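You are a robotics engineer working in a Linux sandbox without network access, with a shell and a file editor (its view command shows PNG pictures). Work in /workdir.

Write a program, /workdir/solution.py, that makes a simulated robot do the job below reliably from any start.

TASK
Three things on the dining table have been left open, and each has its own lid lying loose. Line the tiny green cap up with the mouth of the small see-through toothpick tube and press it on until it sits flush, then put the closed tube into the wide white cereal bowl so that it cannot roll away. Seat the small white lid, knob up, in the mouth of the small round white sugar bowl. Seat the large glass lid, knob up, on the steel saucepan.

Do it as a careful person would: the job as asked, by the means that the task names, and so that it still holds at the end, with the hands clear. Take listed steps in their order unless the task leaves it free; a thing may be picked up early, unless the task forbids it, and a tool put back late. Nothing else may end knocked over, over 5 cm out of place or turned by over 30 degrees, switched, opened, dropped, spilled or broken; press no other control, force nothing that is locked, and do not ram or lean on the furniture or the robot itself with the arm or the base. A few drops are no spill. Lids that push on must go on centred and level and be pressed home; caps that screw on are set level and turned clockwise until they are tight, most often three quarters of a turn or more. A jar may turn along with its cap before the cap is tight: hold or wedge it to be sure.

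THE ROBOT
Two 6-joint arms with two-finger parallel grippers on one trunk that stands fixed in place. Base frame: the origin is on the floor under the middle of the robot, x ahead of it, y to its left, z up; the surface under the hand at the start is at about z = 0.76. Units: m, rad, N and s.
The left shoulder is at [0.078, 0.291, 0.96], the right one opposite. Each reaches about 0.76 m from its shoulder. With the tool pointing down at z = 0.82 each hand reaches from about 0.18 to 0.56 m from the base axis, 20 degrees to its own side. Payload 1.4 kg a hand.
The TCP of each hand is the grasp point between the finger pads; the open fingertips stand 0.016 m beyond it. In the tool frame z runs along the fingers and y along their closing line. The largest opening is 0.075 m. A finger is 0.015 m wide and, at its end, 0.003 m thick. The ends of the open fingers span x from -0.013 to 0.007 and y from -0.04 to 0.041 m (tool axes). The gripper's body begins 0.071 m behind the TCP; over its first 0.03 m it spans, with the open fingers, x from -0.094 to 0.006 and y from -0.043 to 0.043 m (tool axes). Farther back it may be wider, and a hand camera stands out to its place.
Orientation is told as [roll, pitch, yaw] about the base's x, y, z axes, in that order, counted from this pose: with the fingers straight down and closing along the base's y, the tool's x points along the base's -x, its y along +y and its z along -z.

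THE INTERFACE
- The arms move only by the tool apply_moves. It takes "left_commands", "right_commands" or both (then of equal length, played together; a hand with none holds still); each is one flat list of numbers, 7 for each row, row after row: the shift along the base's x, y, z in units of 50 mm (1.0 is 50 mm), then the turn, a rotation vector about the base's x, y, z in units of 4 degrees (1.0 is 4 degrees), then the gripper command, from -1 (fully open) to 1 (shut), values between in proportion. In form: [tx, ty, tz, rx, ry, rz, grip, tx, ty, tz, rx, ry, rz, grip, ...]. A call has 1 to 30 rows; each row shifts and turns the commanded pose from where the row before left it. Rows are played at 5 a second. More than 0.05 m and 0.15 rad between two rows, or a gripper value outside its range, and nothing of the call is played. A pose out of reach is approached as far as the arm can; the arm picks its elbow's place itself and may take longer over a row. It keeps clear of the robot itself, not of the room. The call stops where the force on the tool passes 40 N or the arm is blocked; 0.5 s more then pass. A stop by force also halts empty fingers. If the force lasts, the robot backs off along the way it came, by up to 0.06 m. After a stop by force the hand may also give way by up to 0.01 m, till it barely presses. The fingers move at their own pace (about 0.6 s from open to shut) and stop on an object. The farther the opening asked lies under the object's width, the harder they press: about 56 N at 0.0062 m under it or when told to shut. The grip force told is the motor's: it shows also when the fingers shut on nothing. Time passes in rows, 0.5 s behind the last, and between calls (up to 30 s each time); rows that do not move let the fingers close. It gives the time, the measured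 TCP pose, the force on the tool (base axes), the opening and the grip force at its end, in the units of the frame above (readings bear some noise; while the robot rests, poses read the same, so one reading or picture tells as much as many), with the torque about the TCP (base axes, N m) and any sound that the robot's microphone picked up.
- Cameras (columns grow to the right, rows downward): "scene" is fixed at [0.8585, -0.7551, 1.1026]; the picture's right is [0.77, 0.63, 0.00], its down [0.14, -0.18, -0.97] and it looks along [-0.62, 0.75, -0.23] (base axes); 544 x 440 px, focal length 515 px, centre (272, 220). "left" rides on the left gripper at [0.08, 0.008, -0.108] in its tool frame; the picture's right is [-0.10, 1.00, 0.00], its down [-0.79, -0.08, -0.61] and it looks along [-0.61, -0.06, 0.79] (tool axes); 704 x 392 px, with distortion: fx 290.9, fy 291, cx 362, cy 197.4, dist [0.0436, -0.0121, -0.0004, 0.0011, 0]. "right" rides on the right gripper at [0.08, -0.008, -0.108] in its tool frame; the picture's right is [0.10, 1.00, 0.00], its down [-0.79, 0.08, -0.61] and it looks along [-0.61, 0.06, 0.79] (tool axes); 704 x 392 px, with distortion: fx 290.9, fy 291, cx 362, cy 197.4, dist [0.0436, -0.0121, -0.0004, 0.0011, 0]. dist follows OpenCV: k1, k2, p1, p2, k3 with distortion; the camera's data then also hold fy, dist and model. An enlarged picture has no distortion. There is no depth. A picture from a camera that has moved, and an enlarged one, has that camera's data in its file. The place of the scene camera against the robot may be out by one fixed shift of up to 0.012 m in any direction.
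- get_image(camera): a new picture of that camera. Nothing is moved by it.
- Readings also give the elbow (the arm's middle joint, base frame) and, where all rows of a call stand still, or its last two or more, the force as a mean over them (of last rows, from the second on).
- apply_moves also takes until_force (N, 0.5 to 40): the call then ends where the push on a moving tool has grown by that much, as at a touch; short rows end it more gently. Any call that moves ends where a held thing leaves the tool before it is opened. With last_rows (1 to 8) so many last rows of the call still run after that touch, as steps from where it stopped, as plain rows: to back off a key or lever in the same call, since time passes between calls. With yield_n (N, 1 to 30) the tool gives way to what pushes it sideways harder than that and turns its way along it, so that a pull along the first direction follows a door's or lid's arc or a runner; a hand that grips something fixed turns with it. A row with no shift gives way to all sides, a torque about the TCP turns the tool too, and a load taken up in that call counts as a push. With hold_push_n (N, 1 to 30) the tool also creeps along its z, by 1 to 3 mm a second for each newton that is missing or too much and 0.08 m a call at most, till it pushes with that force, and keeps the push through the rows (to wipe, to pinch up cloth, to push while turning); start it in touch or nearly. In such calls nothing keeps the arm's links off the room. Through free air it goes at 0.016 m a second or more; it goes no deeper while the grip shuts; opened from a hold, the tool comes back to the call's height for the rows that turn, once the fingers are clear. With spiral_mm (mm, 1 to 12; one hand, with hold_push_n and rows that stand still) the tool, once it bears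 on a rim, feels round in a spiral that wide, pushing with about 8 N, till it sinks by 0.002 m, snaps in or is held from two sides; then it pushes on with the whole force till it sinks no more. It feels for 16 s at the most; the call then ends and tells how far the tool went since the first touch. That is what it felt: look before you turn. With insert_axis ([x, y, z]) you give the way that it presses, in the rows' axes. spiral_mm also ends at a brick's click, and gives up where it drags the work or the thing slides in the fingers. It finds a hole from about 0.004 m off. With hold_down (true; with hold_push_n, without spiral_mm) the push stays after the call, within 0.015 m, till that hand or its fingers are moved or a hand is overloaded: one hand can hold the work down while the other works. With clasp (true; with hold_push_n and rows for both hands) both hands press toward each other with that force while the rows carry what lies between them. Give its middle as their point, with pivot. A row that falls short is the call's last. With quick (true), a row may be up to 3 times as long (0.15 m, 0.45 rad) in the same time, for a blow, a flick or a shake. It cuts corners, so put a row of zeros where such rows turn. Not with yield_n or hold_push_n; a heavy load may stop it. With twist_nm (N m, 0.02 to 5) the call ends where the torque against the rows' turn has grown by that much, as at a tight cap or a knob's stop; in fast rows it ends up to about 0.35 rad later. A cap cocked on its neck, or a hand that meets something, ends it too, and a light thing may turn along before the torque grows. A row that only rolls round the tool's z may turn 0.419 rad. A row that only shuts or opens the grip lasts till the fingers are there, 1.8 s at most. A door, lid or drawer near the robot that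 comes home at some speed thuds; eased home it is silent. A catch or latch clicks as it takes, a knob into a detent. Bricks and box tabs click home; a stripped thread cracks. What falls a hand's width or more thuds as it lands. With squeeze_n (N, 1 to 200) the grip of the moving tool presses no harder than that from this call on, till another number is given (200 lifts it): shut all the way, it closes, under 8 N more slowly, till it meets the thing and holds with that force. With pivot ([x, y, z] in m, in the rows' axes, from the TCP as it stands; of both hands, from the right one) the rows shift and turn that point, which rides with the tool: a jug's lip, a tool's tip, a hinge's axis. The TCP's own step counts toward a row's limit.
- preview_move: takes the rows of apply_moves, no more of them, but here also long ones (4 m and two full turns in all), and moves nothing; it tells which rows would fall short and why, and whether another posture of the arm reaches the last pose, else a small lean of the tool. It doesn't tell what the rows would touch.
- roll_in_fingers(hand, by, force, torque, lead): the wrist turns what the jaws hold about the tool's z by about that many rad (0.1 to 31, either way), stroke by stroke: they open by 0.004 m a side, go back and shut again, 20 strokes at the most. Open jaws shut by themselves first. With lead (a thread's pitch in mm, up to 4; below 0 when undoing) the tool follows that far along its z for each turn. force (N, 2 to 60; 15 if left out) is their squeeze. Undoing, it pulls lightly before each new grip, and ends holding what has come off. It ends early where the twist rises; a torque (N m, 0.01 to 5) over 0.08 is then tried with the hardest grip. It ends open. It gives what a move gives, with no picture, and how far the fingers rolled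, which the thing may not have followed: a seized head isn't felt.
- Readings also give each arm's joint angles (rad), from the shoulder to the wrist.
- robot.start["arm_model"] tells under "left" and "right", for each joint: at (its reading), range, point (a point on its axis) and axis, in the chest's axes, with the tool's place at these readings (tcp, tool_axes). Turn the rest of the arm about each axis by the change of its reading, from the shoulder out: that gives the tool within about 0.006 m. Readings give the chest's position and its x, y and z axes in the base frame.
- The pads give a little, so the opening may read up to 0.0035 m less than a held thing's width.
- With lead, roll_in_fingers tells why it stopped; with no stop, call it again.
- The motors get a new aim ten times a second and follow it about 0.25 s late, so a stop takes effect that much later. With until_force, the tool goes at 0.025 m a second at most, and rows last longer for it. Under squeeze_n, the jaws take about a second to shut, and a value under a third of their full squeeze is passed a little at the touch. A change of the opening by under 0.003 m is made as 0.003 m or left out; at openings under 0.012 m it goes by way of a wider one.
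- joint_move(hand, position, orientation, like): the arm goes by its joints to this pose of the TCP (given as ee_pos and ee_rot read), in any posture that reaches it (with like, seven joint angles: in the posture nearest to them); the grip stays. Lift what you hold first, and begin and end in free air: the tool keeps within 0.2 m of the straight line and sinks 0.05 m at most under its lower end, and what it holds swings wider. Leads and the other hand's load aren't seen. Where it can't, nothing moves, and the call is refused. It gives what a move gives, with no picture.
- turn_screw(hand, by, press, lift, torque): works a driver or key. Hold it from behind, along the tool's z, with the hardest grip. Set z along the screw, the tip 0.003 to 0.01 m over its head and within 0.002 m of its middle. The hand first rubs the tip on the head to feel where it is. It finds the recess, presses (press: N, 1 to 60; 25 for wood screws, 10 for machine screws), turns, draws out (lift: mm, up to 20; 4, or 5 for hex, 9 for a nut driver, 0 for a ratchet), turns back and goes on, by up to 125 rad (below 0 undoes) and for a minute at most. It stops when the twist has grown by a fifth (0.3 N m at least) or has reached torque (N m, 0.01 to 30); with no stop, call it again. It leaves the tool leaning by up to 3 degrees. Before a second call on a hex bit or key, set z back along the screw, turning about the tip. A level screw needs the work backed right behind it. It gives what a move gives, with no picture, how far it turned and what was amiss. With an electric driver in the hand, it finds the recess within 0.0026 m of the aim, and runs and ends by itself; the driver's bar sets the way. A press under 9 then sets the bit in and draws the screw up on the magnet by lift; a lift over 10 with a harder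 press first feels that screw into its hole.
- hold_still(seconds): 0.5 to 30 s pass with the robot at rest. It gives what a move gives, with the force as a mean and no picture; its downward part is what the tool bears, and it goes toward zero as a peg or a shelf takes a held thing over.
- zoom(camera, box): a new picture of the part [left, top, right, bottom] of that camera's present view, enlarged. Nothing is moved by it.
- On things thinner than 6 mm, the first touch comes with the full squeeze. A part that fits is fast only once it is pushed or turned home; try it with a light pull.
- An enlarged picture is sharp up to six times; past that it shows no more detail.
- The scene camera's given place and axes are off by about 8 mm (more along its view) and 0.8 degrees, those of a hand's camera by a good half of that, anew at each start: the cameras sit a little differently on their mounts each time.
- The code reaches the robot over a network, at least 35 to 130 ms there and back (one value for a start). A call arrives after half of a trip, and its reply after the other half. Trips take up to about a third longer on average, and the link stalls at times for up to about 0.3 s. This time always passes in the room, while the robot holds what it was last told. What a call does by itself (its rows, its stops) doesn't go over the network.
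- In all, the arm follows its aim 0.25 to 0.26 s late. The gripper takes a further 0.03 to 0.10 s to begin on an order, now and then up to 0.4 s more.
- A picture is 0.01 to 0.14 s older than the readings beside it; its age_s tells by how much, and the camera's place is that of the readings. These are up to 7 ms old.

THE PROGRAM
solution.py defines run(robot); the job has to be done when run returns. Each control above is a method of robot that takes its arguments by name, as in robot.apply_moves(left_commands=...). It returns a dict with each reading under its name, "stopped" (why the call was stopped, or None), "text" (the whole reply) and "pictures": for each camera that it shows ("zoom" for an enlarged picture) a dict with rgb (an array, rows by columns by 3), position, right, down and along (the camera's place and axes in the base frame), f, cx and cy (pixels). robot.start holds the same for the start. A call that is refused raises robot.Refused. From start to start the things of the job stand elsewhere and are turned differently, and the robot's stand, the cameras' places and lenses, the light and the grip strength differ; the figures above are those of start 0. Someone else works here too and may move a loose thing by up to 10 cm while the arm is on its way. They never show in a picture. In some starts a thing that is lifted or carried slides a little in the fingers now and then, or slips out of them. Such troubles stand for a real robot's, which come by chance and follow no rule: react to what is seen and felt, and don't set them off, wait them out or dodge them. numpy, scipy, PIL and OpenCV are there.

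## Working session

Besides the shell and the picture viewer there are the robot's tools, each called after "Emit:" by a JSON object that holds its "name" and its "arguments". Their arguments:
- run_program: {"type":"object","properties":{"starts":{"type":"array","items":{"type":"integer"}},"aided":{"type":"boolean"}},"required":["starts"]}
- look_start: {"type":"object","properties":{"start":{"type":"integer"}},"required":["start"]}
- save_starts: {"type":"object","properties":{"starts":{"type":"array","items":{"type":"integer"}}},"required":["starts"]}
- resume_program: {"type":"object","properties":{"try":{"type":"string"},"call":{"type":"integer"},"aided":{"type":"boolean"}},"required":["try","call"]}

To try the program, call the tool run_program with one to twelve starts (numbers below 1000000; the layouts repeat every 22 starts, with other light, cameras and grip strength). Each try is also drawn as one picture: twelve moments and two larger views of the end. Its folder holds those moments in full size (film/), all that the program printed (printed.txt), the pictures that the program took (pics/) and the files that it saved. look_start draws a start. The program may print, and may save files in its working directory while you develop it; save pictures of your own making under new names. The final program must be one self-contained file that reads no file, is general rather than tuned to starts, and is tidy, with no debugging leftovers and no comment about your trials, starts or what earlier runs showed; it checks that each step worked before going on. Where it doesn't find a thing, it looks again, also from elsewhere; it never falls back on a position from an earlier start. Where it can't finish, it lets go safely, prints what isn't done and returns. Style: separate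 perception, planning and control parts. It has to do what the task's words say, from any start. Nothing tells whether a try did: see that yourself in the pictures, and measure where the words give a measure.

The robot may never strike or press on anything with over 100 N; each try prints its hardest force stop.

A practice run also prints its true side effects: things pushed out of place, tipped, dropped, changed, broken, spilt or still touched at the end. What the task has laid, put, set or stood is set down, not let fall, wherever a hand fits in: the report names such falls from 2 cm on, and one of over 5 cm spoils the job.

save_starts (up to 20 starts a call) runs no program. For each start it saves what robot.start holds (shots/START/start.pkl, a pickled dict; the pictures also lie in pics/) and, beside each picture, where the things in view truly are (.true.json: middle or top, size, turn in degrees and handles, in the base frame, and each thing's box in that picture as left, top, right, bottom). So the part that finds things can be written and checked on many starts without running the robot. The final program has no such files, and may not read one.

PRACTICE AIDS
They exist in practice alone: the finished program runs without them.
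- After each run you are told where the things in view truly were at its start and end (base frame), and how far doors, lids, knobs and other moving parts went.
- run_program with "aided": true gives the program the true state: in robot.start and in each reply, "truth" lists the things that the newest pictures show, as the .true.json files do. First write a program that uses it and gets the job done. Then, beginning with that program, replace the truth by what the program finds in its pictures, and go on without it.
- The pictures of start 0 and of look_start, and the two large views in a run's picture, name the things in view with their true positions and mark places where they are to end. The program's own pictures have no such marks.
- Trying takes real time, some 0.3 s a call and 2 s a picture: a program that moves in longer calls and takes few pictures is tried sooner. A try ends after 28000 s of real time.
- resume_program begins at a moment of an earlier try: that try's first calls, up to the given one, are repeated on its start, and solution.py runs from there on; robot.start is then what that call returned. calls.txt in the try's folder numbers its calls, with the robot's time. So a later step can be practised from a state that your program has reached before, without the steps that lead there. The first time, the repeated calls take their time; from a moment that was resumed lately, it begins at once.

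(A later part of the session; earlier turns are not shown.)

```bash
cd /workdir && cat src/d_world.py src/a_geo.py
```

```text
# ---------------------------------------------------------------------------------------------------------------------
# Perception: one Kalman filter for where the hands, their cameras and the things truly are
# ---------------------------------------------------------------------------------------------------------------------

def variances(shift, turn):
    return np.diag(np.r_[np.broadcast_to(shift, 3), np.broadcast_to(turn, 3)] ** 2)


def surprise(expected, found, covariance):
    """By how many standard errors a found pose lies off the expected one; a turn about the own axis doesn't count."""
    error = pose_twist(inverse(expected) @ found)[:5]
    return np.sqrt(error @ np.linalg.solve(covariance[:5, :5], error))


class Hand:
    """A hand's readings and what is known of their errors: joint offsets, passing play, and the camera's mount."""

    def __init__(self, side, start, index):
        self.side, self.sign = side, 1 if side == "left" else -1
        self.kinematics = Kinematics(start["arm_model"][side], np.array(start["chest position"]))
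        self.offsets, self.play = np.zeros(6), np.zeros(6)
        self.offset_index, self.play_index, self.mount_index = (slice(index + k, index + k + 6) for k in (0, 6, 12))
        self.read(start)
        self.given_mount = inverse(self.reading) @ camera_pose(start["pictures"][side])
        self.mount = self.given_mount.copy()

    def read(self, reply):
        turn = Rotation.from_euler("xyz", reply[self.side + "_ee_rot"]).as_matrix()
        self.reading = pose(turn @ TOOL_DOWN, reply[self.side + "_ee_pos"])
        self.opening = reply[self.side + "_opening"]

    def true_pose(self, reading):
        q = self.kinematics.joints(reading)[0]
        return advanced(self.kinematics.chain(q + self.offsets)[0] @ inverse(self.kinematics.chain(q)[0]) @ reading, self.play)

    def reading_for(self, goal):
        reading = goal
        for _ in range(3):
            reading = advanced(reading, difference(goal, self.true_pose(reading)))
        return reading

    @property
    def pose(self):
        return self.true_pose(self.reading)

    @property
    def camera(self):
        return self.pose @ self.mount

    def margin(self, poses):
        """Joint margins (rad) at true tool poses, one or a stack, with the offsets allowed for."""
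        return self.kinematics.margin(poses, self.offsets)


class Thing:
    """A thing of the job. Its pose is kept in the base frame, or in the tool frame while a hand holds it. A thing that
    is no longer `sure` keeps its last pose, as an obstacle, until it is found again."""

    def __init__(self, name, index):
        self.name, self.kind, self.index = name, KINDS[name], slice(index, index + 6)
        self.shape, self.small = self.kind.shape, self.kind.colour is not None
        self.holder, self.local, self.sure, self.last_seen = None, None, False, None

    @property
    def known(self):
        return self.local is not None

    @property
    def pose(self):
        return self.holder.pose @ self.local if self.holder else self.local

    @property
    def middle(self):
        return apply(self.pose, self.shape.middle)

    @property
    def axis(self):
        return self.pose[:3, 2]


class World:
    PLAY = variances(1.5 * MM, 0.25 * DEG)

    def __init__(self, start):
        self.hands = {side: Hand(side, start, 18 * k) for k, side in enumerate(("left", "right"))}
        self.things = {name: Thing(name, 36 + 6 * k) for k, name in enumerate(KINDS)}
        self.P = np.eye(36 + 6 * len(self.things))
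        for hand in self.hands.values():
            self._reset(hand.offset_index, np.diag(np.array([0.7, 1.4, 1.4, 2.8, 0.9, 2.2]) * DEG) ** 2)
            self._reset(hand.play_index, self.PLAY)
            self._reset(hand.mount_index, variances(3.5 * MM, 0.4 * DEG))

    def other(self, hand):
        return next(other for other in self.hands.values() if other is not hand)

    def held_by(self, hand):
        return [thing for thing in self.things.values() if thing.holder is hand]

    def _reset(self, index, covariance):
        self.P[index, :] = self.P[:, index] = 0
        self.P[index, index] = covariance

    def note_readings(self, reply):
        """Takes new readings; the farther a hand has moved, the less is known of its play."""
        for hand in self.hands.values():
            before = hand.reading
            hand.read(reply)
            step = difference(hand.reading, before)
            way = np.linalg.norm(step[:3]) + 0.15 * np.linalg.norm(step[3:])
            if way > 0.6 * MM:
                kept = 0.93 * np.exp(-way / 0.15)
                hand.play *= kept
                self.P[hand.play_index, :] *= kept
                self.P[:, hand.play_index] *= kept
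                self.P[hand.play_index, hand.play_index] += (1 - kept ** 2) * self.PLAY
                self.P[hand.offset_index, hand.offset_index] += np.eye(6) * (0.12 * DEG) ** 2 * way

    def spread(self, thing, T, shift, turn, axes=np.eye(3)):
        """The covariance, in the thing's own frame, of errors about its middle that are given along `axes`."""
        A = adjoint(inverse(T) @ pose(axes, apply(T, thing.shape.middle)))
        return A @ variances(shift, turn) @ A.T

    def place(self, thing, T, shift, turn, holder=None):
        """Puts a thing at the base pose T, with these standard errors along the base's axes (the tool's, if held)."""
        thing.holder, thing.local, thing.sure = holder, inverse(holder.pose) @ T if holder else T, True
        self._reset(thing.index, self.spread(thing, T, shift, turn, holder.pose[:3, :3] if holder else np.eye(3)))

    def rest(self, thing, T, shift):
        """Puts a thing on the table, where its height and lean are known, or less surely on a vessel's floor."""
        raised_by = apply(T, thing.shape.middle)[2] - thing.shape.resting_height(T[:3, :3]) - TABLE
        height, lean = (0.4 * MM, 0.2 * DEG) if raised_by < 2 * MM else (2.5 * MM, 6 * DEG)
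        self.place(thing, T, [shift, shift, height], [lean, lean, 10 * DEG])

    def floor_under(self, point):
        """The level on which a small thing would lie under a point."""
        vessels = [self.things[name] for name in VESSELS if self.things[name].known]
        return TABLE + VESSEL_FLOOR * any(np.linalg.norm((point - vessel.middle)[:2]) < 0.65 * vessel.shape.radius for vessel in vessels)

    def forget(self, thing):
        thing.holder, thing.local, thing.sure = None, None, False

    def lose(self, thing):
        """Forgets a thing that has fallen, but for the place under it."""
        thing.last_seen = thing.middle * [1, 1, 0] + UP * (self.floor_under(thing.middle) + 0.011)
        self.forget(thing)

    def loosen(self, thing, amount=1.0):
        """Allows for a slide between the fingers, or a nudge on the table."""
        if thing.holder:
            slack = self.spread(thing, thing.pose, np.array([4, 0.2, 4]) * MM, np.array([1.5, 8, 1.5]) * DEG, thing.holder.pose[:3, :3])
        else:
            slack = self.spread(thing, thing.pose, np.array([6, 6, 0]) * MM, np.array([0, 0, 8]) * DEG)
        self.P[thing.index, thing.index] += amount ** 2 * slack

    def jolt(self, hand):
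        """Allows for the arm's bending under a change of load, which its readings don't show."""
        self.P[hand.play_index, hand.play_index] += variances(2.5 * MM, 0.6 * DEG)

    def _hand_jacobian(self, hand):
        J = np.zeros((6, len(self.P)))
        J[:, hand.offset_index] = hand.kinematics.chain(hand.kinematics.joints(hand.reading)[0] + hand.offsets)[1]
        J[:, hand.play_index] = adjoint(pose(np.eye(3), hand.pose[:3, 3]))
        return J

    def tilt_error(self, hand):
        """The standard error (rad) of how the hand leans."""
        J = self._hand_jacobian(hand)[3:5]
        return np.sqrt(np.trace(J @ self.P @ J.T))

    def _jacobian(self, hand, thing):
        """How the state moves the thing, in its own frame, against the hand's camera."""
        J = -self._hand_jacobian(hand)
        J[:, hand.mount_index] = -adjoint(hand.camera)
        if thing.holder:
            J += self._hand_jacobian(thing.holder)
        J = adjoint(inverse(thing.pose)) @ J
        J[:, thing.index] = np.eye(6)
        return J

    def uncertainty(self, hand, thing):
        """Covariance of the thing's pose as the hand's camera sees it."""
        J = self._jacobian(hand, thing)
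        return J @ self.P @ J.T + variances(0.3 * MM, 0.2 * DEG)

    def _correct(self, change):
        for hand in self.hands.values():
            hand.offsets += change[hand.offset_index]
            hand.play += change[hand.play_index]
            hand.mount = hand.mount @ twist_pose(change[hand.mount_index])
        for thing in self.things.values():
            if thing.known:
                thing.local = thing.local @ twist_pose(change[thing.index])

    def observe(self, hand, thing, view, fit):
        """Takes in a contour fit, allowing for the errors of the thing's model."""
        seen = inverse(view.pose) @ fit.pose
        distance = view.depth(apply(fit.pose, thing.shape.middle))
        floor = self.spread(thing, fit.pose, [0.15 * MM, 0.15 * MM, 0.012 * distance], 0.4 * DEG, view.pose[:3, :3])
        temper = np.linalg.inv(np.eye(6) + fit.information @ floor)
        information, pull = temper @ fit.information, temper @ fit.pull
        total = np.zeros(len(self.P))
        for _ in range(3):
            J = self._jacobian(hand, thing)
            target = inverse(thing.pose) @ hand.camera @ seen
            error = np.r_[target[:3, 3], rotvec(turn_onto(UP, target[:3, 2]))]
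            gain = self.P @ J.T @ np.linalg.inv(np.eye(6) + information @ J @ self.P @ J.T)
            change = gain @ (information @ (error + J @ total) + pull) - total
            self._correct(change)
            total += change
        self.P -= gain @ information @ J @ self.P
        self.P = (self.P + self.P.T) / 2
        thing.sure, thing.last_seen = True, thing.middle

    def observe_tips(self, hand, view, pixels):
        """Takes in where the ends of the open fingers show, which ties the camera to the tool."""
        tips, pixels = Gripper.tips(hand.opening), np.ravel(pixels)

        def projected(twist):
            local = apply(inverse(hand.mount @ twist_pose(twist)), tips)
            return (local[:, :2] / local[:, 2:] * view.f + view.centre).ravel()

        total = np.zeros(len(self.P))
        for _ in range(3):
            J = np.zeros((4, len(self.P)))
            J[:, hand.mount_index] = np.array([projected(1e-5 * e) - projected(np.zeros(6)) for e in np.eye(6)]).T / 1e-5
            weight = np.linalg.inv(J @ self.P @ J.T + 0.6 ** 2 * np.eye(4))
            error = pixels - projected(np.zeros(6)) + J @ total
            if not total.any() and error @ weight @ error > 25:
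                return False
            change = self.P @ J.T @ weight @ error - total
            self._correct(change)
            total += change
        self.P -= self.P @ J.T @ weight @ J @ self.P
        return True


"""Cap the toothpick tube and lay it in the cereal bowl, then lid the sugar bowl and the saucepan.

Parts: geometry, models, perception, planning, control, and the job itself.
"""
import contextlib
import functools
import itertools
import re
from collections import namedtuple

import cv2
import numpy as np
from scipy.spatial import ConvexHull
from scipy.spatial.transform import Rotation

# ---------------------------------------------------------------------------------------------------------------------
# Geometry
# ---------------------------------------------------------------------------------------------------------------------

MM = 0.001
DEG = np.pi / 180
UP = np.array([0.0, 0.0, 1.0])
TOOL_DOWN = np.diag([-1.0, 1.0, -1.0])


def unit(v):
    v = np.asarray(v, float)
    return v / np.maximum(np.linalg.norm(v, axis=-1, keepdims=True), 1e-12)


def angle_between(a, b):
    return np.arccos(np.clip(unit(a) @ unit(b), -1, 1))


def heading_of(v):
    return np.arctan2(v[1], v[0])


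def level_direction(heading):
    return np.array([np.cos(heading), np.sin(heading), 0.0])


def rotation(vector):
    return cv2.Rodrigues(np.array(vector, float))[0]


def rotvec(matrix):
    return Rotation.from_matrix(matrix).as_rotvec()


def turn_onto(a, b):
    """The shortest rotation that takes direction a to direction b."""
    return rotation(unit(np.cross(a, b)) * angle_between(a, b))


def pose(R, p):
    T = np.eye(4)
    T[:3, :3], T[:3, 3] = R, p
    return T


def inverse(T):
    return pose(T[:3, :3].T, -T[:3, :3].T @ T[:3, 3])


def apply(T, points):
    return np.asarray(points, float) @ T[:3, :3].T + T[:3, 3]


def shifted(T, shift):
    return pose(T[:3, :3], T[:3, 3] + shift)


def ahead(T, distance):
    """Poses moved along their own z."""
    return T @ pose(np.eye(3), UP * distance)


def raised(T, height):
    return pose(np.eye(3), UP * height) @ T


def carried(poses, points):
    """The points as each of the poses places them."""
    return points @ np.swapaxes(poses[..., :3, :3], -1, -2) + poses[..., None, :3, 3]


def turned(T, R, about):
    return pose(R, about - R @ about) @ T


def twist_pose(twist):
    return pose(rotation(twist[3:]), twist[:3])


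def pose_twist(T):
    return np.r_[T[:3, 3], rotvec(T[:3, :3])]


def difference(goal, T):
    """Shift and rotation vector, in base axes, that lead from T to goal."""
    return np.r_[goal[:3, 3] - T[:3, 3], rotvec(goal[:3, :3] @ T[:3, :3].T)]


def advanced(T, step):
    return pose(rotation(step[3:]) @ T[:3, :3], T[:3, 3] + step[:3])


def adjoint(T):
    """Maps a twist in the frame T to the same twist in the outer frame."""
    A = np.zeros((6, 6))
    A[:3, :3] = A[3:, 3:] = T[:3, :3]
    A[:3, 3:] = np.cross(T[:3, 3], T[:3, :3].T).T
    return A


def along_axis(position, axis=UP):
    """A pose at `position` whose z runs along `axis`."""
    z = unit(axis)
    x = unit(np.cross([0, 1, 0] if abs(z[1]) < 0.9 else [1, 0, 0], z))
    return pose(np.column_stack([x, np.cross(z, x), z]), position)


def tool_axes(heading, tilt, spin=0.0):
    """A tool that leans by `tilt` from straight down toward `heading`, turned by `spin` about its fingers."""
    return rotation([0, 0, heading]) @ rotation([0, -tilt, 0]) @ rotation([0, 0, spin]) @ TOOL_DOWN
```

```bash
cd /workdir && cat src/f_plan.py src/g_control.py
```

```text
# ---------------------------------------------------------------------------------------------------------------------
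# Planning
# ---------------------------------------------------------------------------------------------------------------------

CLUTTER_TOP = TABLE + 0.115
TURNS = np.array([pose(rotation([0, 0, angle]), np.zeros(3)) for angle in np.arange(0, 360, 7.5) * DEG])
SEATS = {"sugar lid": 57.9 * MM, "glass lid": 83 * MM}

# How a thing is taken: the leans that suit its use (degrees, the best first), the gripped point along its axis, how far
# beyond the TCP that point lies at the least, the thing's width there, and the squeeze (N).
Grip = namedtuple("Grip", "leans station depth width squeeze")
GRIPS = {
    "tube": Grip((120, 110, 130, 100, 138), 11 * MM, 8 * MM, 20 * MM, 35),
    "cap": Grip((20, 30, 40, 50, 60, 75, 90), 11.5 * MM, 8 * MM, 22 * MM, 35),
    "closed tube": Grip((20, 35, 50, 65, 90, -90, 115, -115, -65), 46 * MM, 8 * MM, 22 * MM, 35),
    "sugar lid": Grip((15, 25, 35, 42, 49, 56, 63), 31.5 * MM, 8.5 * MM, 19 * MM, 30),
    "glass lid": Grip((15, 25, 35, 42, 49, 56, 63), 53 * MM, 2 * MM, 40 * MM, 55),
}
ANY_LEAN = range(-165, 181, 15)
SPREAD = 22 * MM
CAP_TILT = 27 * DEG

Grasp = namedtuple("Grasp", "hand local pose merit")


def hold(lean, station, depth):
    """A thing's pose in the tool frame. Its axis runs across the closing line and leans by `lean` from pointing at the
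    wrist, away from the camera; the point `station` along it lies between the pads, `depth` beyond the TCP."""
    R = rotation([0, np.pi + lean, 0])
    return pose(R, np.array([-1.5 * MM, 0, depth]) - R[:, 2] * station)


def tool_for(place, local, near):
    """The tool pose that has a round thing, held as `local`, at `place`; of all turns about its axis, that nearest to `near`."""
    turn = inverse(place) @ near @ local
    return place @ pose(rotation([0, 0, np.arctan2(turn[1, 0] - turn[0, 1], turn[0, 0] + turn[1, 1])]), np.zeros(3)) @ inverse(local)


def clearance(points, things):
    """The least gap, up to 0.04 m, between each set of points and the things or the robot's plate."""
    gaps = [thing.shape.gap(apply(inverse(thing.pose), points)) for thing in things]
    return np.minimum(np.min(gaps + [(points - PLATE.max(axis=0)).max(axis=-1)], axis=(0, -1)), 0.04)


def first_fitting(merits, fits, batch=40, most=4000):
    """The index of the greatest finite merit among those that pass the costly test `fits`, or None."""
    order = np.argsort(-merits)[:min(most, np.isfinite(merits).sum())]
    for first in range(0, len(order), batch):
        passed = order[first:first + batch][fits(order[first:first + batch])]
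        if len(passed):
            return passed[0]


class Planner:
    """Chooses grasps, places and ways from what the world knows. A method returns None where there is no choice."""

    def __init__(self, world):
        self.world = world

    def standing(self, *but):
        return [thing for thing in self.world.things.values() if thing.known and not thing.holder and thing not in but]

    def load(self, hand):
        """Points on the hand and on what it holds, in the tool frame."""
        held = [apply(thing.local, thing.shape.surface()) for thing in self.world.held_by(hand)]
        return np.vstack([Gripper.surface(hand.opening)] + held)

    def room(self, poses, opening, *but):
        """How freely an empty hand fits at these tool poses (m): the fingers' ends may come nearer than the rest."""
        points = Gripper.surface(opening)
        ends = points[:, 2] > -0.012
        placed, things = carried(poses, points), self.standing(*but)
        return np.min([placed[..., ends, 2].min(axis=-1) - TABLE + 6 * MM, placed[..., ~ends, 2].min(axis=-1) - TABLE,
                       clearance(placed[..., ends, :], things) + 3 * MM, clearance(placed[..., ~ends, :], things)], axis=0)

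    def free_floor(self, point, *but):
        """How far (m) the table under a point is free of things."""
        return min([np.linalg.norm((point - thing.middle)[:2]) - thing.shape.radius for thing in self.standing(*but)] + [1.0])

    def ease(self, hand, poses, thing):
        """How easily a hand can be at these tool poses, open round the thing, and draw back; -inf where it can't."""
        opening = GRIPS[thing.name].width + SPREAD
        margin = np.min([hand.margin(T) for T in (poses, ahead(poses, -0.06), raised(poses, 0.04))], axis=0)
        slope, ease = np.abs(poses[:, 2, 1]), np.full(len(poses), -np.inf)
        kept = np.nonzero((margin > 0) & (slope < 0.3))[0]
        if len(kept):
            room = np.minimum(self.room(poses[kept], opening, thing), self.room(ahead(poses[kept], -0.035), opening, thing))
            eyes, targets = carried(poses[kept], hand.mount[None, :3, 3]), carried(poses[kept], UP[None] * 0.03)
            sight = clearance(eyes + np.linspace(0, 1, 12)[:, None] * (targets - eyes), [])
            ease[kept] = np.minimum(margin[kept], 0.4) + 0.1 * margin[kept] - slope[kept] + 15 * np.minimum(room, 0.02) + 8 * (sight - 0.04)
            ease[kept[(room < 7.5 * MM) | (sight < 0.015)]] = -np.inf
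        return ease

    def easiest(self, hand, thing, place, local):
        """The easiest way to have the thing, held as `local`, at `place`."""
        poses = place @ TURNS @ inverse(local)
        ease = self.ease(hand, poses, thing)
        return Grasp(hand, local, poses[ease.argmax()], ease.max())

    def grasp(self, thing, hands, target=None, leans=None, place=None):
        """The best grasp of a thing (lying at `place`) with one of the hands, such that it can be set down at `target`."""
        grip, found = GRIPS[thing.name], []
        for hand, (rank, lean) in itertools.product(hands, enumerate(leans or grip.leans)):
            for depth in grip.depth + np.array([0, 1.5, 3]) * MM:
                grasp = self.easiest(hand, thing, thing.pose if place is None else place, hold(lean * DEG, grip.station, depth))
                merit = grasp.merit if target is None else min(grasp.merit, self.easiest(hand, thing, target, grasp.local).merit)
                if np.isfinite(merit):
                    found.append(grasp._replace(merit=merit - (0 if leans else 0.03 * rank) - 40 * (depth - grip.depth)))
                    break
        return max(found, key=lambda grasp: grasp.merit, default=None)

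    def pair_hands(self, tube, cap):
        """Which hand is to take the tube; the other takes the cap."""
        def merit(thing, hand):
            grasp = self.grasp(thing, [hand])
            return grasp.merit if grasp else -9

        if tube.holder or cap.holder:
            return tube.holder or self.world.other(cap.holder)
        return max(self.world.hands.values(), key=lambda hand: merit(tube, hand) + merit(cap, self.world.other(hand))
                   + hand.sign * (tube.middle[1] - cap.middle[1]))

    def meeting(self, tube, cap):
        """The tool poses at which the hands have the cap, tilted, some way before the tube's mouth, low over a free part
        of the table. The joints have room there until the cap is home, the hands are well apart, and the two cameras
        watch from different sides."""
        toward = cap.holder.sign
        axes = [level_direction(toward * heading * DEG) * np.cos(rise * DEG) + UP * np.sin(rise * DEG)
                for heading in (50, 70, 90, 110, 130) for rise in (10, 20, 32, 45)]
        mouths = [np.array([x, y, TABLE + z]) for x in np.arange(0.40, 0.57, 0.04) for y in np.arange(-0.12, 0.13, 0.04)
                  for z in (0.06, 0.08, 0.1, 0.13, 0.16)]
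        places = np.array([ahead(along_axis(mouth, axis), -tube.shape.height) for mouth in mouths for axis in axes])
        turns, tilt = TURNS[::2], turned(np.eye(4), rotation([0, -CAP_TILT, 0]), cap.local[:3, 3])
        holding, home, tilted, before = (turns @ inverse(tube.local), ahead(turns, CAP_HOME) @ inverse(cap.local),
                                         *(ahead(turns, tube.shape.height + gap) @ inverse(cap.local) @ tilt for gap in (0, 0.045)))
        body, surface = np.vstack(Gripper.hulls(0.022)[-4:]), Gripper.surface(0.022)

        def score(hand, tools):
            poses = places[:, None] @ tools
            lowest = (poses[..., 2, :3] @ body.T).min(axis=-1) + poses[..., 2, 3]
            return np.minimum(hand.margin(poses), 0.55) - 9 * (lowest < TABLE + 0.02)

        against = inverse(holding[0]) @ np.array([home, tilted])
        apart = Gripper.gap(carried(against, surface[surface[:, 2] < -0.02]), 0.022).min(axis=(0, 2))
        pairing = 0.25 * np.sqrt(1 - np.minimum(against[0, :, 1, 1] ** 2, 1)) + 20 * np.minimum(apart - 0.03, 0)
        between = (np.arange(len(turns)) - np.arange(len(turns))[:, None]) % len(turns)
        first = score(tube.holder, holding)[:, :, None]
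        second = np.minimum(score(cap.holder, home), score(cap.holder, tilted))[:, None]
        total = np.where(np.minimum(first, second) > 0.1, np.minimum(first, second) + 0.2 * (first + second) + pairing[between], -np.inf)
        i, j = np.divmod(total.reshape(len(places), -1).argmax(axis=1), len(turns))
        poses = places[:, None] @ np.stack([holding[i], before[j], tilted[j], home[j]], axis=1)
        centres = np.repeat(mouths, len(axes), axis=0)
        floor = np.repeat([min(self.free_floor(mouth), 0.07) for mouth in mouths], len(axes))
        way = np.linalg.norm(centres - (tube.middle + cap.middle) / 2, axis=1)
        merits = total.max(axis=(1, 2)) - 2.5 * centres[:, 2] + 6 * floor - 0.7 * way
        best = first_fitting(merits, lambda k: self.room(poses[k], 0.04).min(axis=1) > 0.02)
        return None if best is None else poses[best, :2]

    def bedding(self, hand, local, tube, bowl):
        """The tool pose that has the tube, held as `local`, lowest in the bowl."""
        heading = heading_of(bowl.middle[:2] - hand.kinematics.base)
        axes = np.array([tool_axes(heading + turn * DEG, tilt * DEG, spin * DEG) for turn in range(-30, 31, 15)
                         for tilt in range(0, 86, 5) for spin in range(-90, 91, 15)])
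        axes = axes[np.abs(axes[:, 2, 1]) < 0.45]
        spots = np.array([(back, height) for back in np.arange(-0.008, 0.045, 0.008) for height in np.arange(0.021, 0.066, 0.003)])
        back, height = np.repeat(spots, len(axes), axis=0).T
        poses = np.tile(np.eye(4), (len(back), 1, 1))
        poses[:, :3, :3] = np.tile(axes, (len(spots), 1, 1))
        poses[:, :3, 3] = (bowl.pose[:3, 3] - back[:, None] * level_direction(heading) + height[:, None] * UP
                           - poses[:, :3, :3] @ apply(local, tube.shape.middle))
        margin = np.minimum(hand.margin(poses), hand.margin(raised(poses, 0.07)))
        merits = 0.02 * np.minimum(margin, 0.3) - height - 0.05 * np.abs(back) - 0.008 * np.abs(poses[:, 2, 1])
        merits[margin < 0] = -np.inf
        surface = apply(local, tube.shape.surface())

        def fits(k):
            placed = carried(poses[k], surface)
            passed = (clearance(placed, [bowl]) > 1.5 * MM) & (placed[..., 2].min(axis=1) > TABLE + VESSEL_FLOOR)
            for lift in (0, 0.02, 0.05):
                if passed.any():
                    passed[passed] = self.room(raised(poses[k][passed], lift), 0.036) > 7 * MM
            return passed

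        best = first_fitting(merits, fits, 200, 60000)
        return None if best is None else poses[best]

    def resting_place(self, thing):
        """A tool pose that has a held thing on a free part of the table, lying so that it is easy to take again."""
        hand, shape = thing.holder, thing.shape
        spots = [np.array([x, y, TABLE]) for x in np.arange(0.37 + shape.radius, 0.6, 0.03) for y in np.arange(-0.3, 0.31, 0.03)]
        spots = [spot for spot in spots if self.free_floor(spot) > shape.radius + 0.035 and hand.sign * spot[1] > -0.07]
        spots.sort(key=lambda spot: np.linalg.norm(spot - thing.middle) + thing.small * np.linalg.norm(spot - [0.44, 0, TABLE]))
        choices = []
        for spot in spots[:12:3]:
            for R in thing.kind.rests:
                place = pose(R, spot + UP * shape.resting_height(R) - R @ shape.middle)
                way = self.easiest(hand, thing, raised(place, 1.5 * MM), thing.local)
                if np.isfinite(way.merit):
                    again = self.grasp(thing, self.world.hands.values(), place=place)
                    choices.append((way.merit + (again.merit if again else -9), way.pose))
            if choices and max(merit for merit, _ in choices) > 0:
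                break
        return max(choices, key=lambda choice: choice[0])[1] if choices else None

    def viewpoint(self, hand, point, distance, size):
        """A near tool pose whose camera has a thing of this size at the point in free view."""
        heading = heading_of(point[:2] - hand.kinematics.base)
        axes = np.array([tool_axes(heading + turn * DEG, tilt * DEG, spin * DEG) for turn in range(-90, 91, 15)
                         for tilt in range(0, 61, 10) for spin in range(-60, 61, 30)])
        sight = axes @ unit([-0.45, 0, 1])
        poses = np.array([pose(R, point - distance * way - R @ hand.mount[:3, 3]) for R, way in zip(axes, sight)])
        steps = np.array([difference(T, hand.pose) for T in poses])
        merits = -np.linalg.norm(steps[:, :3], axis=1) - 0.1 * np.linalg.norm(steps[:, 3:], axis=1) - 0.15 * sight[:, 2]
        merits[hand.margin(poses) < 0.03] = -np.inf

        def fits(k):
            lines = point - sight[k, None] * np.linspace(size, distance, 30)[:, None]
            return (self.room(poses[k], hand.opening) > 0.025) & (clearance(lines, self.standing()) > 0.012)

        best = first_fitting(merits, fits)
        return None if best is None else poses[best]

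    def lookouts(self):
        """Hands and tool poses whose cameras cover the table's work area between them."""
        views = [(0.38, 0.20, 1.04, -15, 20), (0.29, 0.28, 1.0, 0, 0), (0.47, 0.11, 1.0, -35, 20), (0.42, 0.33, 1.04, 5, 20),
                 (0.30, 0.12, 1.0, -20, 3), (0.52, 0.26, 1.02, -10, 30)]
        return [(hand, pose(tool_axes(hand.sign * heading * DEG, tilt * DEG), [x, hand.sign * y, z]))
                for x, y, z, heading, tilt in views for hand in self.world.hands.values()]

    def nearest_hand(self, thing):
        return min(self.world.hands.values(), key=lambda hand: np.linalg.norm(thing.middle[:2] - hand.kinematics.base))

    def parking(self, hand):
        return pose(tool_axes(0, 15 * DEG), [0.34, hand.sign * 0.33, 1.02])

    def out_of_way(self, hand, work):
        """Where a hand is to wait while the other goes to the tool pose `work`; None if it can stay."""
        def aside(T):
            return hand.sign * (T[..., 1, 3] - work[1, 3])

        if not self.world.held_by(hand):
            return self.parking(hand) if aside(hand.pose) < 0.26 else None
        if aside(hand.pose) > 0.15:
            return None
        base, now = hand.kinematics.base, hand.pose[:3, 3]
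        shifts = np.array(list(itertools.product((0, -0.05, -0.1), hand.sign * np.arange(0.02, 0.4, 0.02), (0, 0.03, 0.06, 0.1))))
        poses = np.array([advanced(hand.pose, np.r_[shift, 0, 0, heading_of((now + shift)[:2] - base) - heading_of(now[:2] - base)])
                          for shift in shifts])
        merits = np.array([3 * min(self.free_floor(T[:3, 3]), 0.04) - 2 * max(0.38 - T[0, 3], 0) for T in poses])
        merits -= np.linalg.norm(shifts, axis=1) + shifts[:, 2]
        merits[(aside(poses) < 0.16) | (hand.margin(poses) < 0.03)] = -np.inf
        best = first_fitting(merits, lambda k: clearance(carried(poses[k], self.load(hand)), self.standing()) > 0.025)
        return self.parking(hand) if best is None else poses[best]

    def route(self, hand, goal):
        """Tool poses that lead up, across and down to the goal. A load crosses no higher than it has to."""
        points, things = self.load(hand), self.standing()

        def lowest(T):
            return apply(T, points)[:, 2].min()

        all_known = all(thing.sure for thing in self.world.things.values() if not thing.small)
        floor = np.clip(lowest(goal), TABLE + 0.028, CLUTTER_TOP) if self.world.held_by(hand) and all_known else CLUTTER_TOP
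        for level in floor + np.arange(0, 0.13, 0.015):
            first, last = (raised(T, max(0.0, level - lowest(T))) for T in (hand.pose, goal))
            across = hand.kinematics.sweep(first, last)
            swept = carried(np.array([first] + across), points).reshape(-1, 3)
            if swept[:, 2].min() > floor - 0.008 and clearance(swept, things) > 0.018:
                break
        return [first] + across + [goal]


# ---------------------------------------------------------------------------------------------------------------------
# Control
# ---------------------------------------------------------------------------------------------------------------------

class Trouble(Exception):
    """Something went wrong that a new attempt may mend."""


class Arms:
    """Moves the hands to true poses, and passes the readings on to the world. A hand's aim is the pose that its motors
    are told; the joints are springs with friction that draw the hand toward it."""

    ROW_UNITS = np.repeat([0.05, 4 * DEG], 3)
    STIFFNESS = np.array([80.0, 80, 80, 10, 10, 10])
    LAGS = np.array([[-3, -13, -6, -4.5, -4, -4], [3, 9, 6, 4.5, 4, 4]]) / 1000

    def __init__(self, robot, world):
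        self.robot, self.world = robot, world
        self.aims = {hand: hand.reading for hand in world.hands.values()}
        self.grips = dict.fromkeys(self.aims, -1.0)
        self.lags = {hand: self.LAGS.copy() for hand in self.aims}
        self.snapped = False

    def take_charge(self):
        """Tells each arm to stay where it is, so that its aim is known exactly."""
        for hand, aim in self.aims.items():
            angles = Rotation.from_matrix(aim[:3, :3] @ TOOL_DOWN.T).as_euler("xyz")
            with contextlib.suppress(self.robot.Refused):
                self.note(self.robot.joint_move(hand=hand.side, position=aim[:3, 3].tolist(), orientation=angles.tolist()))

    def rows(self, hand, aims, pace):
        """The aim after each row on the way through these aims, kept within the arm's reach."""
        def divided(start, end, pace):
            step = difference(end, start)
            count = int(np.ceil(max(np.linalg.norm(step[:3]) / 0.04, np.linalg.norm(step[3:]) / 0.12) / pace - 0.01))
            return [advanced(start, step * (k + 1) / count) for k in range(count)]

        rows = [self.aims[hand]]
        for aim in aims:
            for row in divided(rows[-1], aim, pace):
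                rows += divided(rows[-1], hand.kinematics.within_reach(row), 1.2)
        return rows[1:]

    def commands(self, tables):
        return {hand.side + "_commands": [float(value) for step in map(difference, rows, [self.aims[hand]] + rows)
                                          for value in (*step / self.ROW_UNITS, self.grips[hand])]
                for hand, rows in tables.items()}

    def play(self, tables, rest=2, **options):
        """Plays the hands' rows together and lets them come to rest."""
        count = max(map(len, tables.values())) + rest
        tables = {hand: rows + (rows[-1:] or [self.aims[hand]]) * (count - len(rows)) for hand, rows in tables.items()}
        for first in range(0, count, 30):
            part = {hand: rows[first:first + 30] for hand, rows in tables.items()}
            try:
                reply = self.robot.apply_moves(**self.commands(part), **options)
            except self.robot.Refused as refusal:
                raise Trouble(str(refusal)) from refusal
            self.note(reply)
            for hand, rows in part.items():
                fell_short = reply["stopped"] or f"{hand.side} hand out of reach" in reply["text"]
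                self.aims[hand] = hand.reading if fell_short else rows[-1]
            if reply["stopped"]:
                self.note(self.robot.hold_still(seconds=1.0))
            self.check_loads()
            if reply["stopped"]:
                raise Trouble(reply["stopped"])

    def note(self, reply):
        self.world.note_readings(reply)
        for sound in re.findall(r"snap|pop", " ".join(re.findall(r"^heard.*", reply["text"], re.MULTILINE))):
            self.snapped = sound == "snap"

    def check_loads(self):
        lost = [thing for hand in self.aims if hand.opening < 8 * MM for thing in self.world.held_by(hand)]
        for thing in lost:
            self.world.lose(thing)
        if lost:
            raise Trouble(f"the {lost[0].name} slipped out of the fingers")

    def strain_for(self, hand, q, force, point):
        """How far the joints' aims must lie off their angles q to push with a force at a point of the tool frame."""
        twists = hand.kinematics.chain(q)[1]
        return twists.T @ np.r_[force, np.cross(apply(hand.kinematics.tool(q), point), force)] / self.STIFFNESS

    def sag(self, hand, q):
        """The joints' strain that bears a hand's load."""
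        return sum(self.strain_for(hand, q, UP * thing.kind.weight, apply(thing.local, thing.shape.middle))
                   for thing in self.world.held_by(hand))

    def strain(self, hand):
        """How far each joint's aim lies off its angle, beyond what bears the load."""
        q = hand.kinematics.joints(hand.reading)[0]
        return hand.kinematics.joints(self.aims[hand])[0] - q - self.sag(hand, q)

    def steer(self, hand, path, pace, keep=False, free=True):
        """Takes a hand straight from one true pose of the path to the next, allowing for its load and for the lag of
        each joint either way. With `keep`, a joint keeps whatever greater strain it has built up. A move through `free`
        air shows what the lags are at present."""
        kinematics, (low, high), aims = hand.kinematics, self.lags[hand], []
        first = q = kinematics.joints(hand.reading)[0]
        strain = self.strain(hand) if keep else np.clip(self.strain(hand), low, high)
        for T in path:
            before, q = q, kinematics.joints(hand.reading_for(T))[0]
            step = q - before
            strain = strain + (step > 0.0012) * np.clip(high - strain, 0, high - low) - (step < -0.0012) * np.clip(strain - low, 0, high - low)
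            aims.append(kinematics.tool(q + self.sag(hand, q) + strain))
        self.play({hand: self.rows(hand, aims, pace)}, rest=1 if keep else 2)
        if free:
            moved = kinematics.joints(hand.reading)[0] - first if len(path) == 1 else step / 4
            found = np.clip(self.strain(hand) / self.LAGS, 0.2, 2.2) * self.LAGS
            self.lags[hand] += 0.5 * (found - self.lags[hand]) * (np.array([[-1], [1]]) * moved > 0.003)

    def follow(self, hand, path, pace=1.0):
        self.steer(hand, path, pace)

    def push(self, hand, path, pace=0.1):
        """Moves a short way and into touch: what the hand still lacks is added to its strain."""
        self.steer(hand, path, pace, keep=True, free=False)

    def settle(self, hand, goal, tolerance=MM, tries=4):
        """Creeps until a hand is at a true pose."""
        for _ in range(tries):
            error = difference(goal, hand.pose)
            if np.linalg.norm(error[:3]) < tolerance and np.linalg.norm(error[3:]) < tolerance / 0.05:
                break
            self.steer(hand, [goal], 0.25, keep=True)

    def relax(self, hand, sink=0.0):
        """Takes the strain off an arm by aiming where it is, or a little lower."""
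        self.play({hand: self.rows(hand, [raised(hand.reading, -sink)], 0.15)}, rest=1)

    def open(self, hand, opening=Gripper.WIDEST):
        grip = 1 - 2 * opening / Gripper.WIDEST
        if grip != self.grips[hand]:
            self.grips[hand] = grip
            self.play({hand: []}, rest=3)

    def shut(self, hand, squeeze):
        self.grips[hand] = 1.0
        self.play({hand: []}, rest=3, squeeze_n=squeeze)

    def press_together(self, hand, other, point, direction, forces):
        """Has `hand` push along a direction and `other` push back at the same point, with each of the forces in turn
        until a snap is heard, and then eases off."""
        stands = {own: (own.kinematics.joints(own.reading)[0], own.reading[:3, :3] @ own.pose[:3, :3].T @ direction * sign,
                        apply(inverse(own.pose), point)) for own, sign in ((hand, 1), (other, -1))}

        def ramp(force):
            ends = {own: own.kinematics.tool(q + self.strain_for(own, q, force * way, at)) for own, (q, way, at) in stands.items()}
            return {own: [own.kinematics.within_reach(advanced(self.aims[own], difference(end, self.aims[own]) * k / 7))
                          for k in range(1, 8)] for own, end in ends.items()}

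        for force in forces:
            if "near the other arm" in self.robot.preview_move(**self.commands(ramp(force)))["text"]:
                break
            self.play(ramp(force), rest=3)
            if self.snapped:
                break
        self.play(ramp(1.5))
```

```bash
cd /workdir && cat lib.py | head -80; cat ed.py; cat mkx.sh; cat exp/hooks.py; ls runs 2>/dev/null | tail -5; ls
```

```text
import pickle,sys,glob,os,time,json
for _f in sorted(glob.glob('/workdir/src/[a-z]_*.py')): exec(compile(open(_f).read(),_f,'exec'))
np.set_printoptions(precision=4,suppress=True,linewidth=200)
TN={'sugar bowl lid':'sugar lid','sugar bowl':'sugar bowl','toothpick tube':'tube','cereal bowl':'cereal bowl','saucepan lid':'glass lid','saucepan':'saucepan'}
def truthd(tr):
    out={}
    for t in tr:
        n='cap' if t['name']=='lid' and t['size'][0]<0.03 else TN.get(t['name'])
        if n: out[n]=t
    return out
def true_pose(n,t):
    c=np.array(t['centre'],float)
    if n=='saucepan': c[1]-=0.083
    if n=='tube': return along_axis(c*[1,1,0]+[-0.025,0,0.7705],[1,0,0])
    return along_axis([c[0],c[1],0.76])
def start_of(n): return pickle.load(open(f'/workdir/shots/{n}/start.pkl','rb'))
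def truth_of(n):
    f=glob.glob(f'/workdir/shots/{n}/pics/*scene.true.json')[0]
    return {k:true_pose(k,t) for k,t in truthd(json.load(open(f))['things']).items()}
def bgr(view): return (cv2.cvtColor(view.lab,cv2.COLOR_Lab2BGR)*255).clip(0,255).astype(np.uint8)
def dots(im,px,sc,col):
    for u in px:
        if abs(u).max()<3000: cv2.circle(im,tuple(np.round(((u+0.5)*sc-0.5)*16).astype(int)),12,col,-1,cv2.LINE_AA,4)
def draw(view,items,sc=1,text=''):
    im=bgr(view); im[view.free==0]=im[view.free==0]*[1,0.6,0.6]+[40,0,0] if 0 else (im[view.free==0]*0.7+[60,0,0]).clip(0,255)
    im=cv2.resize(im,None,fx=sc,fy=sc,interpolation=cv2.INTER_CUBIC)
    for it in items:
        if view.depth(apply(it[1],it[0].middle))<0.02: continue
        P,_=view.contour(it[0],it[1])
        if len(P): dots(im,view.project(P),sc,it[2] if len(it)>2 else (0,0,255))
    cv2.putText(im,text,(3,14),0,0.45,(0,255,255),1)
    return im
def mont(ims,cols,out='/workdir/v/a.png',sc=1):
    H=max(i.shape[0] for i in ims);W=max(i.shape[1] for i in ims)
    res=[cv2.copyMakeBorder(i,0,H-i.shape[0],0,W-i.shape[1],0) for i in ims]
    while len(res)%cols: res.append(np.zeros_like(res[0]))
    im=np.vstack([np.hstack(res[k:k+cols]) for k in range(0,len(res),cols)])
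    cv2.imwrite(out,cv2.resize(im,None,fx=sc,fy=sc,interpolation=cv2.INTER_AREA) if sc!=1 else im)
def sub(f,a,b,n=1):
    f='/workdir/src/'+[x for x in __import__('os').listdir('/workdir/src') if x.startswith(f+'_')][0]
    s=open(f).read(); assert s.count(a)>=1,(f,a[:80]); assert n!=1 or s.count(a)==1,('many',f,a[:80]); open(f,'w').write(s.replace(a,b))
def span(f,a,z,b):
    """replace from a up to (not including) z"""
    f='/workdir/src/'+[x for x in __import__('os').listdir('/workdir/src') if x.startswith(f+'_')][0]
    s=open(f).read(); assert s.count(a)==1,(f,a,s.count(a)); i=s.index(a); j=s.index(z,i+1) if z else len(s); open(f,'w').write(s[:i]+b+s[j:])
#!/bin/bash
# mkx.sh [extra files]: solution + logging hooks;  RES="'012_start3',41,'code'" for resuming
cd /workdir; (cat src/[a-h]_*.py "$@"; [ -n "$RES" ] && echo "RESUME=($RES)"; cat exp/hooks.py) > solution.py
mkdir -p /tmp/smoke; cd /tmp/smoke; python3 -c "import runpy;runpy.run_path('/workdir/solution.py')" && echo built; python3 -m pyflakes /workdir/solution.py 2>/dev/null | grep -v "unused\|redefinition" | head


import pickle, time, os, traceback, copy
np.set_printoptions(precision=4,suppress=True,linewidth=220)
_LOG=open('log.txt','w'); _REC=[]; _ST={'calls':0,'clock':0,'truth':{},'pic':None,'depth':0,'npic':0}; _STATES={}
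def log(*a): print(f"[{_ST['calls']:3d} {_ST['clock']:5.1f}]",*a,file=_LOG,flush=True)
TN={'sugar bowl lid':'sugar lid','sugar bowl':'sugar bowl','toothpick tube':'tube','cereal bowl':'cereal bowl','saucepan lid':'glass lid','saucepan':'saucepan'}
def truthd(tr):
    return {('cap' if t['name']=='lid' and t['size'][0]<0.03 else TN.get(t['name'])):t for t in tr}
def mm(v): return np.round(np.asarray(v)*1000,1)
def deg(v): return np.round(np.degrees(v),1)
class Spy:
    def __init__(s,r):
        s.r=r; s.start=r.start; s.Refused=r.Refused
        if r.start.get('truth'): _ST['truth'].update(truthd(r.start['truth']))
    def __getattr__(s,name):
        f=getattr(s.r,name)
        def g(**k):
            try: r=f(**k)
            except s.Refused as e:
                log('   REFUSED',name,str(e)[:300]); raise
            if _ST['clock']>globals().get('LIMIT',560) or _ST.get('troubles',0)>globals().get('TROUBLES',4): log('DEV LIMIT'); print('dev limit'); raise SystemExit
            _ST['calls']+=1; _ST['clock']=r.get('clock',_ST['clock'])
            if r.get('truth'): _ST['truth'].update(truthd(r['truth']))
            if r.get('pictures') and name in('zoom','get_image'): _ST['pic']=(_ST['calls'],list(r['pictures'])[0]); _ST['npic']+=1
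            if name not in('zoom','get_image'):
                ex=[l for l in r['text'].split('\n') if not l.startswith(('left_','right_','clock','chest','truth','left joints allow','right joints allow'))]
                o={a:b for a,b in k.items() if not a.endswith('commands')}
                sides=[a[:-9] for a in k if a.endswith('commands')]
                log('   mv' if name=='apply_moves' else '   '+name,*[f"{d[0]}{len(k[d+'_commands'])//7} {mm(r[d+'_ee_pos']).round().astype(int)} F{np.round(r.get(d+'_mean force',r[d+'_ft_force']),0).astype(int)} o{r[d+'_opening']*1000:.1f}" for d in sides if d+'_ee_pos' in r],o or '',r.get('stopped') or '',[l[:400] for l in ex if l.strip() and l!=r.get('stopped')] or '')
            return r
        return g
def _state(W):
    return dict(P=W.P.astype(np.float32).copy(),hands={k:dict(offsets=h.offsets.copy(),play=h.play.copy(),mount=h.mount.copy(),reading=h.reading.copy(),opening=h.opening) for k,h in W.hands.items()},
      things={k:(t.holder.side if t.holder else None,None if t.local is None else t.local.copy(),t.sure,t.last_seen) for k,t in W.things.items()})
_fits=[]; _fc=fit_contour
def fit_contour(*a,**k):
    r=_fc(*a,**k)
    if r: _fits.append(r)
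    return r
_vi=View.__init__
def _vinit(s,p): _vi(s,p); s.pic=_ST['pic']
View.__init__=_vinit
def _err(thing):
    tr=_ST['truth'].get(thing.name)
    return f" err {mm(thing.middle-np.array(tr['centre'])+([0,0.083,0] if thing.name=='saucepan' else 0))}" if tr else ''
def _wrap(name):
    f=getattr(Eyes,name)
    def g(s,hand,view,thing,*a,**k):
        arg=thing; thing=getattr(arg,'thing',arg)
        before=_state(s.world); _fits.clear(); p0=thing.pose if thing.known else None; c0=hand.camera; t=time.process_time()
        res=f(s,hand,view,arg,*a,**k); ok=bool(res) or name=='_accept'
        fs=[arg.fit] if name=='_accept' else [res.fit] if name=='propose' and res else sorted(_fits,key=lambda f:-f.quality)
        if name=='track' and not ok and not fs: return res
        d=''
        if ok and p0 is not None and name=='track':
            a0=inverse(c0)@p0; a1=inverse(hand.camera)@thing.pose
            d=f"in {mm(apply(a1,thing.shape.middle)-apply(a0,thing.shape.middle))} {deg(angle_between(a0[:3,2],a1[:3,2]))}"
        if ok and name!='propose': d+=f" at {mm(thing.middle).round().astype(int)}"+(f" ax {np.round(thing.axis,2)}" if thing.small or thing.holder or thing.axis[2]<0.9998 else '')+_err(thing)
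        if ok and name=='propose': d+=f" at {mm(apply(res.resting,thing.shape.middle)).round().astype(int)}"
        log(f"#{len(_REC)} {name} {hand.side[0]} {thing.name} {'OK' if ok else 'MISS'} f{view.f[0]:.0f} q{np.round([x.quality for x in fs[:2]],2)} c{fs[0].coverage if fs else 0:.2f} {d}"+(f" {time.process_time()-t:.1f}s" if time.process_time()-t>1 else ''))
        _REC.append(dict(kind=name,side=hand.side,pic=view.pic,thing=thing.name,ok=ok,before=before,after=_state(s.world),args=(a,k),truth=copy.deepcopy(_ST['truth']),tips={h.side:n for h,n in s.tip_views.items()},
            fit=(inverse(view.pose)@fs[0].pose,fs[0].quality) if fs else None))
        return res
    setattr(Eyes,name,g)
for _n in ('track','_accept','propose'): _wrap(_n)
def _short(a):
    if isinstance(a,Thing): return a.name
    if isinstance(a,Hand): return a.side
    if isinstance(a,Grasp): return f"Grasp({a.hand.side} lean {np.degrees(np.arctan2(-a.local[0,2],-a.local[2,2])):.0f} {_short(a.pose)} m{a.merit:.2f})"
    if isinstance(a,np.ndarray) and a.shape==(4,4): return f"T{mm(a[:3,3]).round().astype(int)}z{np.round(a[:3,2],2)}"
    if isinstance(a,np.ndarray) and a.ndim==1: return str(np.round(a,3))
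    if isinstance(a,(list,tuple)) or isinstance(a,np.ndarray): return '['+','.join(_short(x) for x in list(a)[:4])+']'
    if isinstance(a,float): return f'{a:.4f}'
    return '' if callable(a) else str(a)[:40]
def _trace(cls,name,result=False,save=False):
    f=getattr(cls,name)
    def g(s,*a,**k):
        if save: _save(name)
        if not result: log('>>',name,*map(_short,a))
        t=time.process_time()
        try: r=f(s,*a,**k)
        except Trouble as e:
            if not getattr(e,'logged',0): log('!! TROUBLE in',name,e); e.logged=1; _ST['troubles']=_ST.get('troubles',0)+(4 if isinstance(e,Missing) else 1)
            raise
        if result: log('==',name,*map(_short,a[:2]),'->',_short(r),f'{time.process_time()-t:.1f}s' if time.process_time()-t>1 else '')
        return r
    setattr(cls,name,g)
def _save(tag):
    x=_ST['job']
    _STATES[_ST['calls']]=dict(tag=tag,state=_state(x.world),P=x.world.P.copy(),aims={h.side:T for h,T in x.arms.aims.items()},grips={h.side:g for h,g in x.arms.grips.items()},tips={h.side:n for h,n in x.eyes.tip_views.items()},snapped=x.arms.snapped)
for _c,_ns,_kw in ((Skills,'locate look_at close_in put_down let_go',{}),(Skills,'pick',dict(save=1)),(Capping,'fetch_both line_up hook slide_on press_home',dict(save=1)),(Job,'survey stow_tube seat_lid',dict(save=1)),
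    (Capping,'rim',dict(result=1)),(Skills,'lower',dict(result=1)),(Eyes,'cap_gap',dict(result=1)),(Arms,'press_together',dict(result=1)),(Planner,'meeting bedding resting_place viewpoint',dict(result=1))):
    for _n in _ns.split():
        if hasattr(_c,_n): _trace(_c,_n,**_kw)
_st=Arms.steer
def _steer(s,hand,path,*a,**k): _ST['goal']=(hand,path[-1]); return _st(s,hand,path,*a,**k)
Arms.steer=_steer
_nt=Arms.note
def _note(s,reply):
    _nt(s,reply); g=_ST.pop('goal',None)
    if g:
        e=difference(g[0].pose,g[1])
        if np.linalg.norm(e[:3])<0.03: _LOG.seek(_LOG.tell()-1); print(f" off {mm(e[:3])} {deg(np.linalg.norm(e[3:]))}",file=_LOG,flush=True)
Arms.note=_note
_sd=Job.seated
def _seated(lid,v,*a):
    r=_sd(lid,v,*a)
    if lid.sure and v.known and not lid.holder and np.linalg.norm(lid.middle-v.middle)<0.08: log('== seated',lid.name,r,mm(lid.pose[:3,3]-ahead(v.pose,SEATS[lid.name])[:3,3]),deg(angle_between(lid.axis,v.axis)))
    return r
Job.seated=staticmethod(_seated)
_cg=Eyes.cap_gap
def _capgap(s,hand,th):
    before=_state(s.world); _fits.clear(); r=_cg(s,hand,th); log(f'#{len(_REC)} gapfits',np.round([f.quality for f in _fits],2),[mm((inverse(f.pose)@_fits[0].pose)[2,3]).item() for f in _fits[1:]])
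    _REC.append(dict(kind='gap',side=hand.side,pic=_ST['pic'],thing=th.name,ok=True,before=before,after=before,args=((),{}),truth=copy.deepcopy(_ST['truth']),tips={h.side:n for h,n in s.tip_views.items()},fit=None)); return r
Eyes.cap_gap=_capgap
RESUME=globals().get('RESUME')
_ji=Job.__init__
def _jinit(s,robot):
    if RESUME:
        R=pickle.load(open(f'/workdir/runs/{RESUME[0]}/rec.pkl','rb')); robot.start=R['start']
    _ji(s,robot); _ST['job']=s; _ST['start']=dict(robot.start)
    if RESUME:
        d=R['states'][RESUME[1]]; W=s.world; W.P=d['P']; _ST['calls']=RESUME[1]
        for k,h in W.hands.items():
            for a,b in d['state']['hands'][k].items(): setattr(h,a,b)
            s.arms.aims[h]=d['aims'][k]; s.arms.grips[h]=d['grips'][k]; s.eyes.tip_views[h]=d['tips'][k]
        for k,(hs,l,su,ls) in d['state']['things'].items(): t=W.things[k]; t.holder=W.hands[hs] if hs else None; t.local=l; t.sure=su; t.last_seen=ls
        s.arms.snapped=d['snapped']
        s.survey=lambda: exec(RESUME[2],globals(),dict(job=s,skills=s.skills,things=s.things))
Job.__init__=_jinit
_run=run
def run(robot):
    try: _run(Spy(robot))
    except SystemExit: pass
    except Exception: log(traceback.format_exc()); print(traceback.format_exc()[-700:])
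    finally:
        log('END pics',_ST['npic'],'cpu',round(time.process_time()))
        pickle.dump(dict(rec=_REC,start=_ST.get('start'),states=_STATES),open('rec.pkl','wb'))
018_start4
018_start6
018_start7
018_start8
018_start9
ba.py
camerr.pkl
cat.py
crop.py
dev.py
ed.py
exp
lg
lib.py
log.txt
mk.sh
mkx.sh
mont.py
pics
replay.py
runs
shots
show.py
sm
solution.py
src
start0
t1.py
t10.py
t11.py
t12.py
t13.py
t14.py
t15.py
t16.py
t17.py
t18.py
t19.py
t2.py
t20.py
t21.py
t22.py
t23.py
t24.py
t25.py
t26.py
t27.py
t28.py
t29.py
t3.py
t30.py
t31.py
t32.py
t4.py
t5.py
t6.py
t7.py
t8.py
t9.py
tab.py
v
```

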